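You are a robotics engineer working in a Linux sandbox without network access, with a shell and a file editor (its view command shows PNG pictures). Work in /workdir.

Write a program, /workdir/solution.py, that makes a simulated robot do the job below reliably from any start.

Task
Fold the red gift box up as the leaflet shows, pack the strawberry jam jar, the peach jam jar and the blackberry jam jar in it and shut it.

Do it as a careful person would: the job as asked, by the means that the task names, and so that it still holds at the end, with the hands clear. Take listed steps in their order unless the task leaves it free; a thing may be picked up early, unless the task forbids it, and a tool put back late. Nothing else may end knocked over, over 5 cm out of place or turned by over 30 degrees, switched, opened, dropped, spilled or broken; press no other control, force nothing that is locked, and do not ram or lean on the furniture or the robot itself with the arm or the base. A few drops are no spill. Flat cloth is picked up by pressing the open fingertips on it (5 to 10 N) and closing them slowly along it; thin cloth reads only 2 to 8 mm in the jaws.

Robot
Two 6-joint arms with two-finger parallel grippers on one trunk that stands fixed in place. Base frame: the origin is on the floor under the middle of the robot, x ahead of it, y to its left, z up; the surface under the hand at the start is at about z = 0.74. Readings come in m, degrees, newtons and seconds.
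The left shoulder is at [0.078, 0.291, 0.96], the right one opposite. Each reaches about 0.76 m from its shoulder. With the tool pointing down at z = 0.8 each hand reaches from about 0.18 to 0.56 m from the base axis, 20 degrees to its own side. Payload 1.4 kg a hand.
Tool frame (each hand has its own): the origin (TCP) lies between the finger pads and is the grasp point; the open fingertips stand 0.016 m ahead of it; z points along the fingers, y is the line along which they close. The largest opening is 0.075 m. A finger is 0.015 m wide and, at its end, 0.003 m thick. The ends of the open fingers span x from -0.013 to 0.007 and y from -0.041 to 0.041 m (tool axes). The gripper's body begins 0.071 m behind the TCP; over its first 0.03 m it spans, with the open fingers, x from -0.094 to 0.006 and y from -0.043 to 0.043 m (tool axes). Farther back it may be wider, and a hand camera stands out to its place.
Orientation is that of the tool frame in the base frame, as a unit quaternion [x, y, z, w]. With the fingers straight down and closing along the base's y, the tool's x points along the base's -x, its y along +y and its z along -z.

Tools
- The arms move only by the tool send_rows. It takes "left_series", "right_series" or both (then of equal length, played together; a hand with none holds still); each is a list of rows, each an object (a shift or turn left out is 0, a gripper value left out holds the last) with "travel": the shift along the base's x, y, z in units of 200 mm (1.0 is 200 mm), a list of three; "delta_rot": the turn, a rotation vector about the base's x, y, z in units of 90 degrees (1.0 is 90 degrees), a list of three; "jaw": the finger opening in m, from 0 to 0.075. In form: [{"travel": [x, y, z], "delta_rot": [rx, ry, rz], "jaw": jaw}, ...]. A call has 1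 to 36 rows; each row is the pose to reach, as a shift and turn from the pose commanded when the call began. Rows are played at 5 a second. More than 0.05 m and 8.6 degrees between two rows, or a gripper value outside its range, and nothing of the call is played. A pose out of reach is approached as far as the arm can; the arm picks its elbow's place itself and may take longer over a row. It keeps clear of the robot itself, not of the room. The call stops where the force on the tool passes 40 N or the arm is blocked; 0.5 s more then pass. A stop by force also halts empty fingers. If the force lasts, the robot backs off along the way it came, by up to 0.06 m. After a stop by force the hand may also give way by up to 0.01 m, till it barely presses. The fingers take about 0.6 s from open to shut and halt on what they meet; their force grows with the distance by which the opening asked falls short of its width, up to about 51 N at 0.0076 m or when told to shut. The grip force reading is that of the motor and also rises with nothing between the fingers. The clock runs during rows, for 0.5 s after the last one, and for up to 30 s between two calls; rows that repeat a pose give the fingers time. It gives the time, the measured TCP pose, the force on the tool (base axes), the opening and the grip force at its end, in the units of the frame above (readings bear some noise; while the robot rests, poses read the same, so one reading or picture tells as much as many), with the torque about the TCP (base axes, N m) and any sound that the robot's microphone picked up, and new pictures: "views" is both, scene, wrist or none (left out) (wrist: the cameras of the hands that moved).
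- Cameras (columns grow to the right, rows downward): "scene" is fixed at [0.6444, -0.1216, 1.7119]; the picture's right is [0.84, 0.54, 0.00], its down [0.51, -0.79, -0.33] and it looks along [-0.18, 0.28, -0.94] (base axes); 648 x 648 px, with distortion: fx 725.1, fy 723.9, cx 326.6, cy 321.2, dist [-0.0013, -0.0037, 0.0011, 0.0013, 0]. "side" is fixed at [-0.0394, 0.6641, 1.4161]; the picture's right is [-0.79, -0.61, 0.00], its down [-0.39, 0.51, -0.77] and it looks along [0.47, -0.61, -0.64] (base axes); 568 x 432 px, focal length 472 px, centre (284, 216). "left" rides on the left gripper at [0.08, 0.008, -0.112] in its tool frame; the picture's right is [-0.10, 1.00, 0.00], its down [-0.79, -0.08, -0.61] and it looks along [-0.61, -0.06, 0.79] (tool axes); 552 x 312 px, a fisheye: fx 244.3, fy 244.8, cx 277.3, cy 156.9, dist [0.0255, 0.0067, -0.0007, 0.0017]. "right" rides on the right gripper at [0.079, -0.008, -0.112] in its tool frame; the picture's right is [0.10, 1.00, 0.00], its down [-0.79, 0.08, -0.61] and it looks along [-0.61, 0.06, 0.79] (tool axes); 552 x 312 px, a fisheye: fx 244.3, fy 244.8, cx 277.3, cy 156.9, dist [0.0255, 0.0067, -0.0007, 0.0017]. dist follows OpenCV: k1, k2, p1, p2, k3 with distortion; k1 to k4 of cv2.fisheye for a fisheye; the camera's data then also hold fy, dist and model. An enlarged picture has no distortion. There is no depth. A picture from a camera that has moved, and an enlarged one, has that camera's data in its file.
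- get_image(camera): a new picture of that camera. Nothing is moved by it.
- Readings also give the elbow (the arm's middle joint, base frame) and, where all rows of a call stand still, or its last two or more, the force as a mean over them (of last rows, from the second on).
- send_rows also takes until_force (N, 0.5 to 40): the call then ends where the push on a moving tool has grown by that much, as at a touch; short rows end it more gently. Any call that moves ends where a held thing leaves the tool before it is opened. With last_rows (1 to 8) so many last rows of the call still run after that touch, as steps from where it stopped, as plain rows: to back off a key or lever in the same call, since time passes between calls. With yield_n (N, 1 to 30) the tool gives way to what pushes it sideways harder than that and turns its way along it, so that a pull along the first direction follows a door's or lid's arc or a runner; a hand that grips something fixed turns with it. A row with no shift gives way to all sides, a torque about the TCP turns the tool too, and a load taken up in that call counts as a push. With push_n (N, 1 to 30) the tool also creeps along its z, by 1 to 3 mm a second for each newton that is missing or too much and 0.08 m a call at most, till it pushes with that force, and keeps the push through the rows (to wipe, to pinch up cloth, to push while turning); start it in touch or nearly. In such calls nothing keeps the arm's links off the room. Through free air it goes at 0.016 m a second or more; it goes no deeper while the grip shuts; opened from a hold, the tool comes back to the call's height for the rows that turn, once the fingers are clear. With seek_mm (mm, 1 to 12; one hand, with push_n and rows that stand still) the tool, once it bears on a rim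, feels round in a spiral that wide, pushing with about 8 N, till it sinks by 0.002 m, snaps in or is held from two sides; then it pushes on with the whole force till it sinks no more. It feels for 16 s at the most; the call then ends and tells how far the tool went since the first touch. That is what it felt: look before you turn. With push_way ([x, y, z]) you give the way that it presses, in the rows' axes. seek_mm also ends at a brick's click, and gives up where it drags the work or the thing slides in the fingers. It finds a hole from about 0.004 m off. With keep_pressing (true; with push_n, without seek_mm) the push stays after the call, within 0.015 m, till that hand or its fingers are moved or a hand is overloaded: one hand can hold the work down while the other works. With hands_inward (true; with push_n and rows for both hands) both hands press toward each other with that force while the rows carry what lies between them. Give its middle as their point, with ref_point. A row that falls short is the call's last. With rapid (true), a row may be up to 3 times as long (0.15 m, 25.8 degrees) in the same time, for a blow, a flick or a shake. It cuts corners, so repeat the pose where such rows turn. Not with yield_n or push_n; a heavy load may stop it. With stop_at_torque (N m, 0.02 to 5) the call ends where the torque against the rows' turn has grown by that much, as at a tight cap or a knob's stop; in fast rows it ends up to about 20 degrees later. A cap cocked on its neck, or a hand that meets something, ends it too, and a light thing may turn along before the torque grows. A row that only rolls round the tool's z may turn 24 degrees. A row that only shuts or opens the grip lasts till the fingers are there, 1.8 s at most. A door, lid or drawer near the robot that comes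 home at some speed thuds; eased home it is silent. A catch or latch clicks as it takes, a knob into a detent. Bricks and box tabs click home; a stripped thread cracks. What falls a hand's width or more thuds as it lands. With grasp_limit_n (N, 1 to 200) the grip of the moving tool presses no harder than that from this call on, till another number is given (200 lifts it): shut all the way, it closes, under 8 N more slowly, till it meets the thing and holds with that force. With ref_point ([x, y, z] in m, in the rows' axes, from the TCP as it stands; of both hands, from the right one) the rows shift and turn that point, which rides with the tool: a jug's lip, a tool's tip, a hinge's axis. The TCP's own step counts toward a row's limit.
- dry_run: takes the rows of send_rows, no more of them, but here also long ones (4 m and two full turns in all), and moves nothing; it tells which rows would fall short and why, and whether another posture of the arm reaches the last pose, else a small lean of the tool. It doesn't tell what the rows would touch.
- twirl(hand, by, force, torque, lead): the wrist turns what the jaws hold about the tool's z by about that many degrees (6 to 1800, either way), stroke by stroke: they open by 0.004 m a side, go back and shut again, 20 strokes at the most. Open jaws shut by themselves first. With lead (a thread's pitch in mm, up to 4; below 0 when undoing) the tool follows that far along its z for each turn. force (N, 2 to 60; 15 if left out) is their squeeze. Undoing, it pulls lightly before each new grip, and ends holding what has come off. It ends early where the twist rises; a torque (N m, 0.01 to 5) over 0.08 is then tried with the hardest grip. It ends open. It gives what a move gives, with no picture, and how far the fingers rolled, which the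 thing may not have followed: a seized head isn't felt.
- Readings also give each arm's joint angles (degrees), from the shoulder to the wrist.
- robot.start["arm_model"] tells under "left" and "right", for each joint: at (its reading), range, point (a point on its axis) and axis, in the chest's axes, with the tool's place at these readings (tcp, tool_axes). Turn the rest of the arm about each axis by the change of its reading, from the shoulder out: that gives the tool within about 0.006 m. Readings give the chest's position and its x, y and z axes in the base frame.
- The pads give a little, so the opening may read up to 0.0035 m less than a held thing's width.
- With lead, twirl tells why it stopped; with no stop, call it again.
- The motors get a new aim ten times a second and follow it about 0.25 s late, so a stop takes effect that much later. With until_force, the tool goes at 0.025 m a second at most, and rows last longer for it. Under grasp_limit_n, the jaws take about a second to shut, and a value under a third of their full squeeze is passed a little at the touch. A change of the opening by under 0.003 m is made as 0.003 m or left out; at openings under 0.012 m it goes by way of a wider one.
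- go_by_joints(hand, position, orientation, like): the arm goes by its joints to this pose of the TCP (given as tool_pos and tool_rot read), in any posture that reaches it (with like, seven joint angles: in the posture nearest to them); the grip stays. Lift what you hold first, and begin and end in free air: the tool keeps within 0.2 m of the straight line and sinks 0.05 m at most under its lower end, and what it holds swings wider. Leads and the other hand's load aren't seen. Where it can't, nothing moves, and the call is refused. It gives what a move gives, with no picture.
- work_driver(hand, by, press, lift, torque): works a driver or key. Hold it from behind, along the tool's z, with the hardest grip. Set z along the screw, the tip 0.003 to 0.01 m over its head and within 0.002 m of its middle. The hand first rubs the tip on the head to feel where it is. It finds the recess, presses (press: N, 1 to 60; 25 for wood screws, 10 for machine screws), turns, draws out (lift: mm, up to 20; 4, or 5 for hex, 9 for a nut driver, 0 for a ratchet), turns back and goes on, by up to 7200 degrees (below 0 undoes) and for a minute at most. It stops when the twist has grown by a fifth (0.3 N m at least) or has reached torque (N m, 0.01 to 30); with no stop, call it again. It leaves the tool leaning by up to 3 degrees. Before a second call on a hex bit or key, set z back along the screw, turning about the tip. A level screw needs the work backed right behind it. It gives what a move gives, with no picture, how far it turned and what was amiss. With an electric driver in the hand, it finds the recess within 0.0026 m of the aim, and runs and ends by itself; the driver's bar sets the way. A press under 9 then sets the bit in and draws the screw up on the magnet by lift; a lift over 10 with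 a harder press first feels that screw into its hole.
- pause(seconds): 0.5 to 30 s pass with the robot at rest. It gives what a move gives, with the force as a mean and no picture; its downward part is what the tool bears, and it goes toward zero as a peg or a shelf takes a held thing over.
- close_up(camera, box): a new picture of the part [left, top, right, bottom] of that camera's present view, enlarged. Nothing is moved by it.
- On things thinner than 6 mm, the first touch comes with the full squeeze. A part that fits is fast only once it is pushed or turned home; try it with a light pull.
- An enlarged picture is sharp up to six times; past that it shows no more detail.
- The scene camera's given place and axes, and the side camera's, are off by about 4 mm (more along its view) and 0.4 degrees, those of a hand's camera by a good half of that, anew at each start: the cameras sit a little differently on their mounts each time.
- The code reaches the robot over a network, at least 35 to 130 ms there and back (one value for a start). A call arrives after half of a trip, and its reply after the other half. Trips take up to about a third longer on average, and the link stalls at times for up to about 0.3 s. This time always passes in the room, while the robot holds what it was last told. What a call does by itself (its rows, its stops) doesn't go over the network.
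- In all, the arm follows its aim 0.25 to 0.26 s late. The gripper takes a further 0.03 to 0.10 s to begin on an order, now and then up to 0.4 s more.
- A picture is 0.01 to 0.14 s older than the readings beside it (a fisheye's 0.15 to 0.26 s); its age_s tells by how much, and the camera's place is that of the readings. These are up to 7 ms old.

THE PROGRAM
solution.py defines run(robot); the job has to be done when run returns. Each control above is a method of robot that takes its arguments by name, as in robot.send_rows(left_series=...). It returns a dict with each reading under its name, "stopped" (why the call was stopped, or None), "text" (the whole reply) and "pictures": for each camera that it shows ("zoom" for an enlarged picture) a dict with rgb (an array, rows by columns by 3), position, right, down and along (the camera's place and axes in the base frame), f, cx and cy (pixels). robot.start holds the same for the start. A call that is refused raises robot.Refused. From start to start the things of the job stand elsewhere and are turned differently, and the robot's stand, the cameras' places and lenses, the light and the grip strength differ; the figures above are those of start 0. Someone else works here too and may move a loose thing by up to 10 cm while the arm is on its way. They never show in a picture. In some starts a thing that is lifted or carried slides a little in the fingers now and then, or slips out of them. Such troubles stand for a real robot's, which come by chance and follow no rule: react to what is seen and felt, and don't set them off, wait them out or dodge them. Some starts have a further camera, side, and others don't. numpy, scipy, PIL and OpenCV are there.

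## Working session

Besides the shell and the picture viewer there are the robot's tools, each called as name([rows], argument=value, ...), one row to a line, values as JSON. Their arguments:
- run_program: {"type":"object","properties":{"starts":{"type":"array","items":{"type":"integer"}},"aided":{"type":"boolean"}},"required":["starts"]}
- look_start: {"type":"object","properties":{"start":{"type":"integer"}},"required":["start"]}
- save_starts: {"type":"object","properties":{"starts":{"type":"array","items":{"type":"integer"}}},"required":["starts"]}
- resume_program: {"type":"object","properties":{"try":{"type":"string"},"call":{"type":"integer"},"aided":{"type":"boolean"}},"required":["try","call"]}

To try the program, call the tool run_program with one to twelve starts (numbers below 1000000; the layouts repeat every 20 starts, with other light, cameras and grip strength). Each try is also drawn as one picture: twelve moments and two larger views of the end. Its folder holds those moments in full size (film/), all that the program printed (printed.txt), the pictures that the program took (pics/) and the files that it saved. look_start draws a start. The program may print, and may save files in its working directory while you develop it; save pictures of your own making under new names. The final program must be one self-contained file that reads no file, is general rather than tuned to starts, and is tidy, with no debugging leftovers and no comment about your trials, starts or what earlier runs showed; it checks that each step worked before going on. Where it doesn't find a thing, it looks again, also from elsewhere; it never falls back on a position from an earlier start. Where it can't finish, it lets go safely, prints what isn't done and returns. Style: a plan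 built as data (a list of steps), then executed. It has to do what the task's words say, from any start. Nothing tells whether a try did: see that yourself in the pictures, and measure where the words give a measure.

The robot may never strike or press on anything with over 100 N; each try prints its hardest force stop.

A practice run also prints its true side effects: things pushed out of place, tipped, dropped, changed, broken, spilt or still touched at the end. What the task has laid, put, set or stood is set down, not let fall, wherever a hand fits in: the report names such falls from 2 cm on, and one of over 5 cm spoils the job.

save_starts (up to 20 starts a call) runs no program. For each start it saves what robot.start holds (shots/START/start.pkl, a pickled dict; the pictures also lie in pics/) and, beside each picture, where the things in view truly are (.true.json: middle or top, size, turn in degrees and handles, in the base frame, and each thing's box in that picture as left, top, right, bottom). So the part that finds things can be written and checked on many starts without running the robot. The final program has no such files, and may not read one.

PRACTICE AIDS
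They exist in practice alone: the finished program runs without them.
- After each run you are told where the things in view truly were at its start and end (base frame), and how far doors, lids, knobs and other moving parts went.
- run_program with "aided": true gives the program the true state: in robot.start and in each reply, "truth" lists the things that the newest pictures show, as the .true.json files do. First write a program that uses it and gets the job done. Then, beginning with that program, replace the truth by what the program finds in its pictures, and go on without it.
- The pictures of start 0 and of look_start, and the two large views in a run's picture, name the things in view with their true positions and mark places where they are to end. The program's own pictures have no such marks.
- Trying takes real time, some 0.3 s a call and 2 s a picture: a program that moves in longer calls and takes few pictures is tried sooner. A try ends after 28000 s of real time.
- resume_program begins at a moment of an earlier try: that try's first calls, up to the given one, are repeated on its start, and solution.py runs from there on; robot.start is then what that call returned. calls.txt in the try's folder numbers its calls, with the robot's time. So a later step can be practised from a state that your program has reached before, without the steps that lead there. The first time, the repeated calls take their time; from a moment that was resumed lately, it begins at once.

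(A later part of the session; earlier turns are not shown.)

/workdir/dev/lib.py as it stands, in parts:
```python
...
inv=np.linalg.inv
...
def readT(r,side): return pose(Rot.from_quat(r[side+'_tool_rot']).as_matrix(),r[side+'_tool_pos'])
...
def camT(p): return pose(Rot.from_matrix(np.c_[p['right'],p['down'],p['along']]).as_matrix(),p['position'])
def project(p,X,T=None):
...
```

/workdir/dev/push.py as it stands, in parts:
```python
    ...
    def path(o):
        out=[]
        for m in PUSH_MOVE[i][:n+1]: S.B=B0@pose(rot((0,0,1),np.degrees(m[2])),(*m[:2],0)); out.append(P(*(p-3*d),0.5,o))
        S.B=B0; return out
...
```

resume_program(try="064_start10", call=264, aided=true)

```text
start 10: the program ran to its end; ended at 650 s after 49 calls; force stops 0; side effects: none; picture: runs/065_start10/film.png
truly, at the start (base frame, m): red gift box middle [0.349, 0.135, 0.741], turned -94.0 degrees; strawberry jam jar middle [0.284, -0.252, 0.761], turned -77.0 degrees; red gift box inside top [0.353, 0.135, 0.743], turned -94.0 degrees; peach jam jar middle [0.357, -0.235, 0.761], turned -77.0 degrees; blackberry jam jar middle [0.43, -0.218, 0.761], turned -77.0 degrees; tasting jar tray middle [0.357, -0.235, 0.746], turned -77.0 degrees; red gift box front wall middle [0.274, 0.14, 0.741], turned to 0.0 degrees (shut 90.0, open 0.0); red gift box right front ear middle [0.268, 0.033, 0.741], turned to -0.0 degrees (shut 90.0, open 0.0); red gift box right outer wall middle [0.341, 0.015, 0.741], turned to -0.0 degrees (shut 90.0, open 0.0); red gift box right inner wall middle [0.336, -0.049, 0.741], turned to -0.0 degrees (shut 90.0, open 0.0); red gift box back wall middle [0.425, 0.13, 0.741], turned to -0.0 degrees (shut 90.0, open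 0.0); red gift box right wall top middle [0.338, -0.017, 0.741], turned to -0.0 degrees (shut 90.0, open 0.0); red gift box right back ear middle [0.415, 0.022, 0.741], turned to 0.0 degrees (shut 90.0, open 0.0); red gift box left front ear middle [0.283, 0.247, 0.741], turned to -0.0 degrees (shut 90.0, open 0.0); red gift box left outer wall middle [0.358, 0.255, 0.741], turned to -0.0 degrees (shut 90.0, open 0.0); red gift box left back ear middle [0.43, 0.237, 0.741], turned to 0.0 degrees (shut 90.0, open 0.0)
truly, at the end (base frame, m): red gift box middle [0.41, 0.13, 0.741], turned -85.0 degrees; strawberry jam jar middle [0.284, -0.252, 0.761], turned -77.0 degrees; red gift box inside top [0.413, 0.13, 0.743], turned -85.0 degrees; peach jam jar middle [0.357, -0.235, 0.761], turned -77.0 degrees; blackberry jam jar middle [0.43, -0.218, 0.761], turned -77.0 degrees; red gift box right inner wall middle [0.418, 0.022, 0.816], turned to 24.4 degrees (shut 90.0, open 0.0); red gift box right wall top middle [0.419, 0.004, 0.79], turned to 52.1 degrees (shut 90.0, open 0.0); red gift box left wall top middle [0.403, 0.218, 0.8], turned to 79.8 degrees (shut 90.0, open 0.0); red gift box right outer wall middle [0.418, 0.021, 0.764], turned to 51.4 degrees (shut 90.0, open 0.0); red gift box right front ear middle [0.39, 0.039, 0.769], turned to 85.4 degrees (shut 90.0, open 0.0); red gift box right lid wing middle [0.497, 0.036, 0.839], turned to 0.4 degrees (shut 90.0, open 0.0); red gift box left front ear middle [0.376, 0.215, 0.769], turned to 89.4 degrees (shut 90.0, open 0.0); red gift box left outer wall middle [0.402, 0.221, 0.771], turned to 89.6 degrees (shut 90.0, open 0.0); red gift box left inner wall middle [0.403, 0.214, 0.773], turned to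 99.4 degrees (shut 90.0, open 0.0); red gift box left lid wing middle [0.481, 0.236, 0.839], turned to 1.9 degrees (shut 90.0, open 0.0); red gift box right back ear middle [0.453, 0.046, 0.774], turned to 90.9 degrees (shut 90.0, open 0.0)
truly, parts that move: red gift box front wall turns from 90 (shut) to 0 (open) degrees: 0 at the start, 0 to 92.4 on the way, 89.4 at the end; red gift box right front ear turns from 90 (shut) to 0 (open) degrees: -0 at the start, -0 to 90.1 on the way, 85.4 at the end; red gift box right outer wall turns from 90 (shut) to 0 (open) degrees: -0 at the start, -0 to 90.5 on the way, 51.4 at the end; red gift box right inner wall turns from 90 (shut) to 0 (open) degrees: -0 at the start, -0 to 46.4 on the way, 24.4 at the end; red gift box back wall turns from 90 (shut) to 0 (open) degrees: -0 at the start, -0 to 93 on the way, 70.6 at the end; red gift box right wall top turns from 90 (shut) to 0 (open) degrees: -0 at the start, -1.3 to 90.2 on the way, 52.1 at the end; red gift box right back ear turns from 90 (shut) to 0 (open) degrees: 0 at the start, 0 to 91.1 on the way, 90.9 at the end; red gift box left front ear turns from 90 (shut) to 0 (open) degrees: -0 at the start, -0 to 172 on the way, 89.4 at the end
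under r(206,-10,3) F(2,-4,2) g59.7 box -0,-1,-0,3,1 
b70 r(96,-11,94) F(4,-5,1) g59.7 ear_fR=87.1 outerR=66.5 topR=10.4 innerR=46.4 box -0,-1,-0,3,1 
pinch r(139,-11,40) F(-1,-1,3) g2.3 ear_fR=85.4 outerR=38.9 topR=-0.5 innerR=7.8 box -3,-1,-0,2,1 
creased r(149,-11,8) F(5,-3,2) g2.3 topL=80.4 innerL=100.0 outerR=4.2 topR=89.3 innerR=10.7 box -3,0,1,1,0 
open r(146,-10,26) F(-4,3,-2) g30.4 innerL=99.6 outerR=23.5 topR=46.1 innerR=17.7 box -3,-1,-0,2,0 
wide r(141,-8,20) F(-3,4,-1) g74.6 ear_fR=87.0 box -3,-1,-0,2,0 
b87 r(94,-12,53) F(3,-3,2) g74.6 ear_fR=89.0 outerR=86.4 box -3,-1,-0,3,1 
close r(88,-11,63) F(2,-5,5) g45.5 outerL=89.6 topL=80.3 innerL=100.1 ear_fR=89.8 outerR=90.4 box -4,-1,-0,1,0 
close r(85,-10,62) F(5,-5,4) g45.5 topR=58.5 box -5,0,1,1,0 
close r(84,-9,61) F(5,-5,4) g42.6 topR=68.6 box -5,0,1,1,0 
close r(86,-7,60) F(5,-6,6) g37.6 ear_fR=89.3 outerR=89.0 topR=80.2 box -5,0,1,1,0 
close r(82,-9,59) F(-2,-4,15) g29.7 ear_fR=89.7 ear_bR=90.6 outerR=90.3 topR=86.4 box -5,0,1,1,0 
close r(82,-8,58) F(-3,-2,10) g19.5 box -5,0,1,1,0 
g20 r(82,-8,58) F(-3,-2,10) g19.5 box -5,0,1,1,0 
rock r(88,-8,58) F(5,-7,11) g0.0 topR=87.8 innerR=19.1 box -8,3,2,1,0 
hard r(87,-9,58) F(-3,-2,10) g0.0 box -8,3,2,1,0 
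MARK  clock 625.8
light r(87,-9,58) F(-2,-2,9) g0.0 box -8,3,2,1,0 
press r(86,-10,57) F(-1,-2,16) g0.0 topR=89.9 box -8,3,2,1,0 
press r(85,-9,56) F(0,-4,19) g0.0 box -8,3,2,1,0 
press r(85,-9,56) F(2,-5,22) g0.0 box -8,3,2,1,0 
open r(80,-0,69) F(1,-1,-1) g25.1 ear_fR=89.1 outerR=87.0 topR=61.7 innerR=24.2 box -8,3,2,2,0 
out r(82,-47,129) F(-2,2,0) g25.1 back=70.7 ear_fR=85.4 topR=52.2 box -8,3,2,2,0 
MARK  clock 637.8
unclamped l(-86,-32,91) F(1,4,-1) g30.0 topL=79.8 innerL=99.4 outerR=51.4 box 2,1,-1,1,0 
free l(-171,-44,129) F(1,-4,-1) g30.0 box 2,1,-1,1,0 
MARK  clock 649.7
```

```bash
cd /workdir
python3 - <<'E'
import pickle,json,numpy as np,cv2
ims=[]
for i in range(20):
    s=pickle.load(open(f'shots/{i}/start.pkl','rb')); p=s['pictures']['scene']
    print(i,np.round(p['position'],2),np.round(p['along'],2),p['rgb'].shape,round(p['f']),'side' in s['pictures'],s['pictures']['left']['rgb'].shape,np.round(s['chest position'],3),np.round(s['left_tool_pos'],2),np.round(s['right_tool_pos'],2))
    ims.append(cv2.resize(p['rgb'][:,:,::-1],(380,380)))
cv2.imwrite('/tmp/m.png',np.vstack([np.hstack(ims[i:i+5]) for i in range(0,20,5)]))
print({k:(v if k!='rgb' else 0) for k,v in p.items()}); print(s.keys()); print(s['arm_model']['left']['range'])
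E
```

```text
0 [ 0.64 -0.12  1.71] [-0.18  0.28 -0.94] (648, 648, 3) 725 True (312, 552, 3) [0.   0.   0.96] [0.3  0.16 1.01] [ 0.31 -0.13  1.  ]
1 [ 0.11 -0.13  1.83] [ 0.27  0.17 -0.95] (648, 648, 3) 637 True (312, 552, 3) [-0.   -0.    0.96] [0.35 0.31 0.95] [ 0.3  -0.39  0.95]
2 [0.53 0.07 1.85] [-0.09 -0.1  -0.99] (648, 648, 3) 548 True (312, 552, 3) [0.   0.   0.96] [0.31 0.13 1.  ] [ 0.32 -0.52  0.95]
3 [0.27 0.09 1.85] [ 0.09 -0.1  -0.99] (648, 648, 3) 537 True (312, 552, 3) [ 0.   -0.    0.96] [0.31 0.11 0.98] [ 0.27 -0.46  0.97]
4 [0.21 0.31 1.83] [ 0.21 -0.21 -0.95] (648, 648, 3) 596 True (312, 552, 3) [0.   0.   0.96] [0.3  0.26 0.95] [ 0.37 -0.45  0.95]
5 [0.35 0.28 1.76] [ 0.   -0.23 -0.97] (648, 648, 3) 685 True (312, 552, 3) [ 0.   -0.    0.96] [0.32 0.11 0.95] [ 0.37 -0.21  0.95]
6 [0.3  0.32 1.77] [ 0.18 -0.22 -0.96] (648, 648, 3) 516 True (312, 552, 3) [ 0.   -0.    0.96] [0.3  0.13 0.98] [ 0.32 -0.11  0.95]
7 [0.12 0.39 2.05] [ 0.17 -0.28 -0.94] (648, 648, 3) 769 True (312, 552, 3) [-0.   -0.    0.96] [0.26 0.06 1.01] [ 0.32 -0.23  0.99]
8 [0.25 0.36 1.84] [ 0.19 -0.17 -0.97] (648, 648, 3) 599 True (312, 552, 3) [-0.    0.    0.96] [0.32 0.23 1.02] [ 0.29 -0.41  0.98]
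9 [0.53 0.16 1.78] [-0.14 -0.18 -0.97] (648, 648, 3) 691 True (312, 552, 3) [0.   0.   0.96] [0.27 0.05 0.95] [ 0.32 -0.28  0.95]
10 [0.36 0.26 1.78] [-0.02 -0.27 -0.96] (648, 648, 3) 666 True (312, 552, 3) [-0.   -0.    0.96] [0.32 0.11 0.98] [ 0.34 -0.2   0.95]
11 [0.44 0.17 1.79] [-0.08 -0.23 -0.97] (648, 648, 3) 603 True (312, 552, 3) [-0.    0.    0.96] [0.27 0.06 0.96] [ 0.38 -0.28  0.95]
12 [0.47 0.18 1.81] [-0.12 -0.23 -0.96] (648, 648, 3) 622 True (312, 552, 3) [-0.   -0.    0.96] [0.32 0.09 0.95] [ 0.35 -0.18  0.95]
13 [0.1  0.29 2.2 ] [ 0.21 -0.13 -0.97] (648, 648, 3) 755 True (312, 552, 3) [ 0.   -0.    0.96] [0.3  0.29 1.  ] [ 0.39 -0.43  0.94]
14 [0.01 0.46 2.05] [ 0.29 -0.31 -0.91] (648, 648, 3) 798 True (312, 552, 3) [-0.   -0.    0.96] [0.29 0.16 1.01] [ 0.31 -0.12  1.  ]
15 [0.3  0.42 2.13] [ 0.03 -0.25 -0.97] (648, 648, 3) 866 True (312, 552, 3) [-0.    0.    0.96] [0.29 0.16 1.02] [ 0.32 -0.09  0.95]
16 [0.2  0.32 2.12] [ 0.24 -0.19 -0.95] (648, 648, 3) 860 True (312, 552, 3) [ 0.   -0.    0.96] [0.36 0.17 0.95] [ 0.33 -0.52  0.95]
17 [0.37 0.41 2.09] [-0.04 -0.31 -0.95] (648, 648, 3) 866 True (312, 552, 3) [-0.    0.    0.96] [0.27 0.06 0.95] [ 0.33 -0.21  0.98]
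18 [0.25 0.33 1.74] [ 0.17 -0.26 -0.95] (648, 648, 3) 544 True (312, 552, 3) [-0.    0.    0.96] [0.32 0.23 0.95] [ 0.32 -0.08  0.95]
19 [0.15 0.39 1.72] [ 0.29 -0.34 -0.9 ] (648, 648, 3) 519 True (312, 552, 3) [0.   0.   0.96] [0.31 0.14 0.95] [ 0.31 -0.11  0.98]
{'position': array([0.1544, 0.388 , 1.7231]), 'right': array([-0.7636, -0.6457,  0.    ]), 'down': array([-0.5785,  0.6841, -0.4442]), 'along': array([ 0.2868, -0.3392, -0.8959]), 'f': 519.0, 'cx': 326.6, 'cy': 321.2, 'fy': 518.1, 'dist': array([-0.0013, -0.0037,  0.0011,  0.0013,  0.    ]), 'model': 'radial', 'age_s': 0.069, 'rgb': 0}
dict_keys(['stopped', 'text', 'clock', 'left_tool_pos', 'left_tool_rot', 'left_wrist_force', 'left_torque', 'left_finger_gap', 'left_grasp_force', 'left_joint angles', 'left_elbow', 'right_tool_pos', 'right_tool_rot', 'right_wrist_force', 'right_torque', 'right_finger_gap', 'right_grasp_force', 'right_joint angles', 'right_elbow', 'chest position', 'chest axes', 'pictures', 'arm_model'])
[[-148.0, 173.0], [-88.0, 118.0], [0.0, 0.0], [2.0, 175.0], [-88.0, 88.0], [2.0, 178.0], [-118.0, 118.0]]
```

View /tmp/m.png

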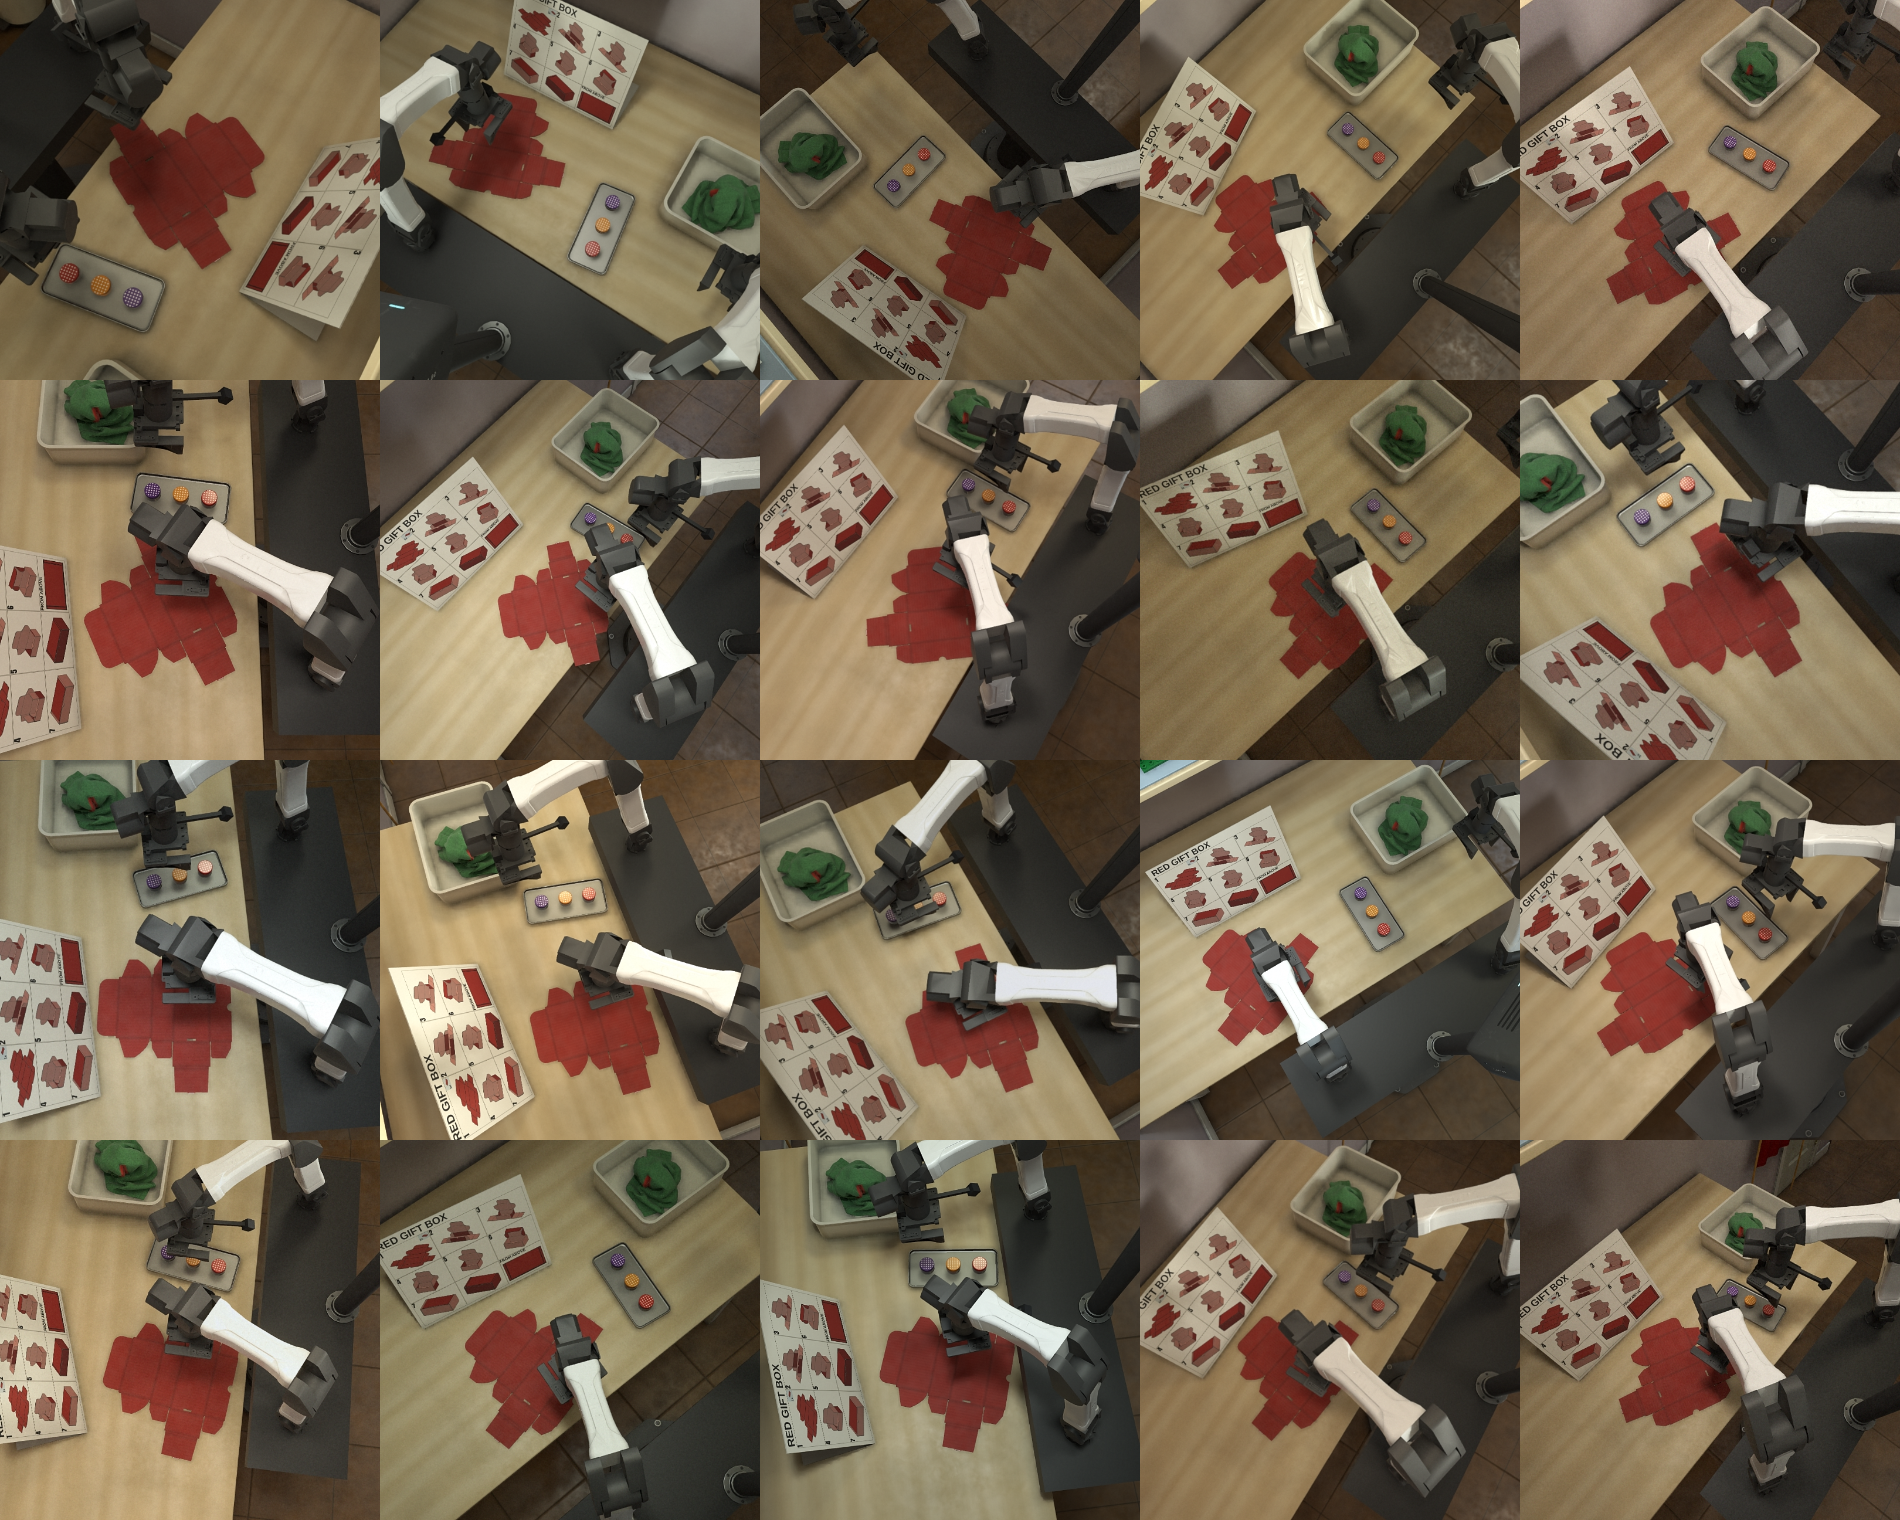

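```bash
cd /workdir; python3 - <<'E'
import sys; sys.path.insert(0,'dev')
from lib import *
ims=[]
for i in (0,10,3,13):
  row_=[]
  for h in ('left','right'):
    s=pickle.load(open(f'shots/{i}/start.pkl','rb')); p=s['pictures'][h]; M=inv(readT(s,h))@camT(p)
    im=cv2.resize(p['rgb'][:,:,::-1],None,fx=3,fy=3,interpolation=cv2.INTER_CUBIC); im=(255*(im/255.)**0.6).astype('u1')
    g=s[h+'_finger_gap']/2
    for X in [(x,sg*(g+w),z) for sg in (1,-1) for x,w,z in ((.006,0,.016),(-.006,0,.016),(.006,.0025,.016),(.006,0,-.015),(.006,.007,-.01),(0.006,0.018,-0.032))]:
        u=project(p,np.array(X),M)[0]; cv2.circle(im,tuple((u*3+1).astype(int)),2,(0,255,0),-1)
    row_.append(im[330:936,380:1280]); print(i,h,M[:3,3].round(4),p['f'],p['cx'],p['cy'])
  ims.append(np.hstack(row_))
cv2.imwrite('/tmp/m.png',np.vstack(ims[:2]))
E
```

```text
0 left [ 0.0802  0.0075 -0.1107] 244.3 277.3 156.9
0 right [ 0.0796 -0.0074 -0.1119] 244.3 277.3 156.9
10 left [ 0.0786  0.0078 -0.1111] 244.3 277.3 156.9
10 right [ 0.0791 -0.0082 -0.112 ] 244.3 277.3 156.9
3 left [ 0.0789  0.0078 -0.1107] 244.3 277.3 156.9
3 right [ 0.0794 -0.0084 -0.1121] 244.3 277.3 156.9
13 left [ 0.08    0.0077 -0.1115] 244.3 277.3 156.9
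13 right [ 0.0797 -0.0075 -0.112 ] 244.3 277.3 156.9
```

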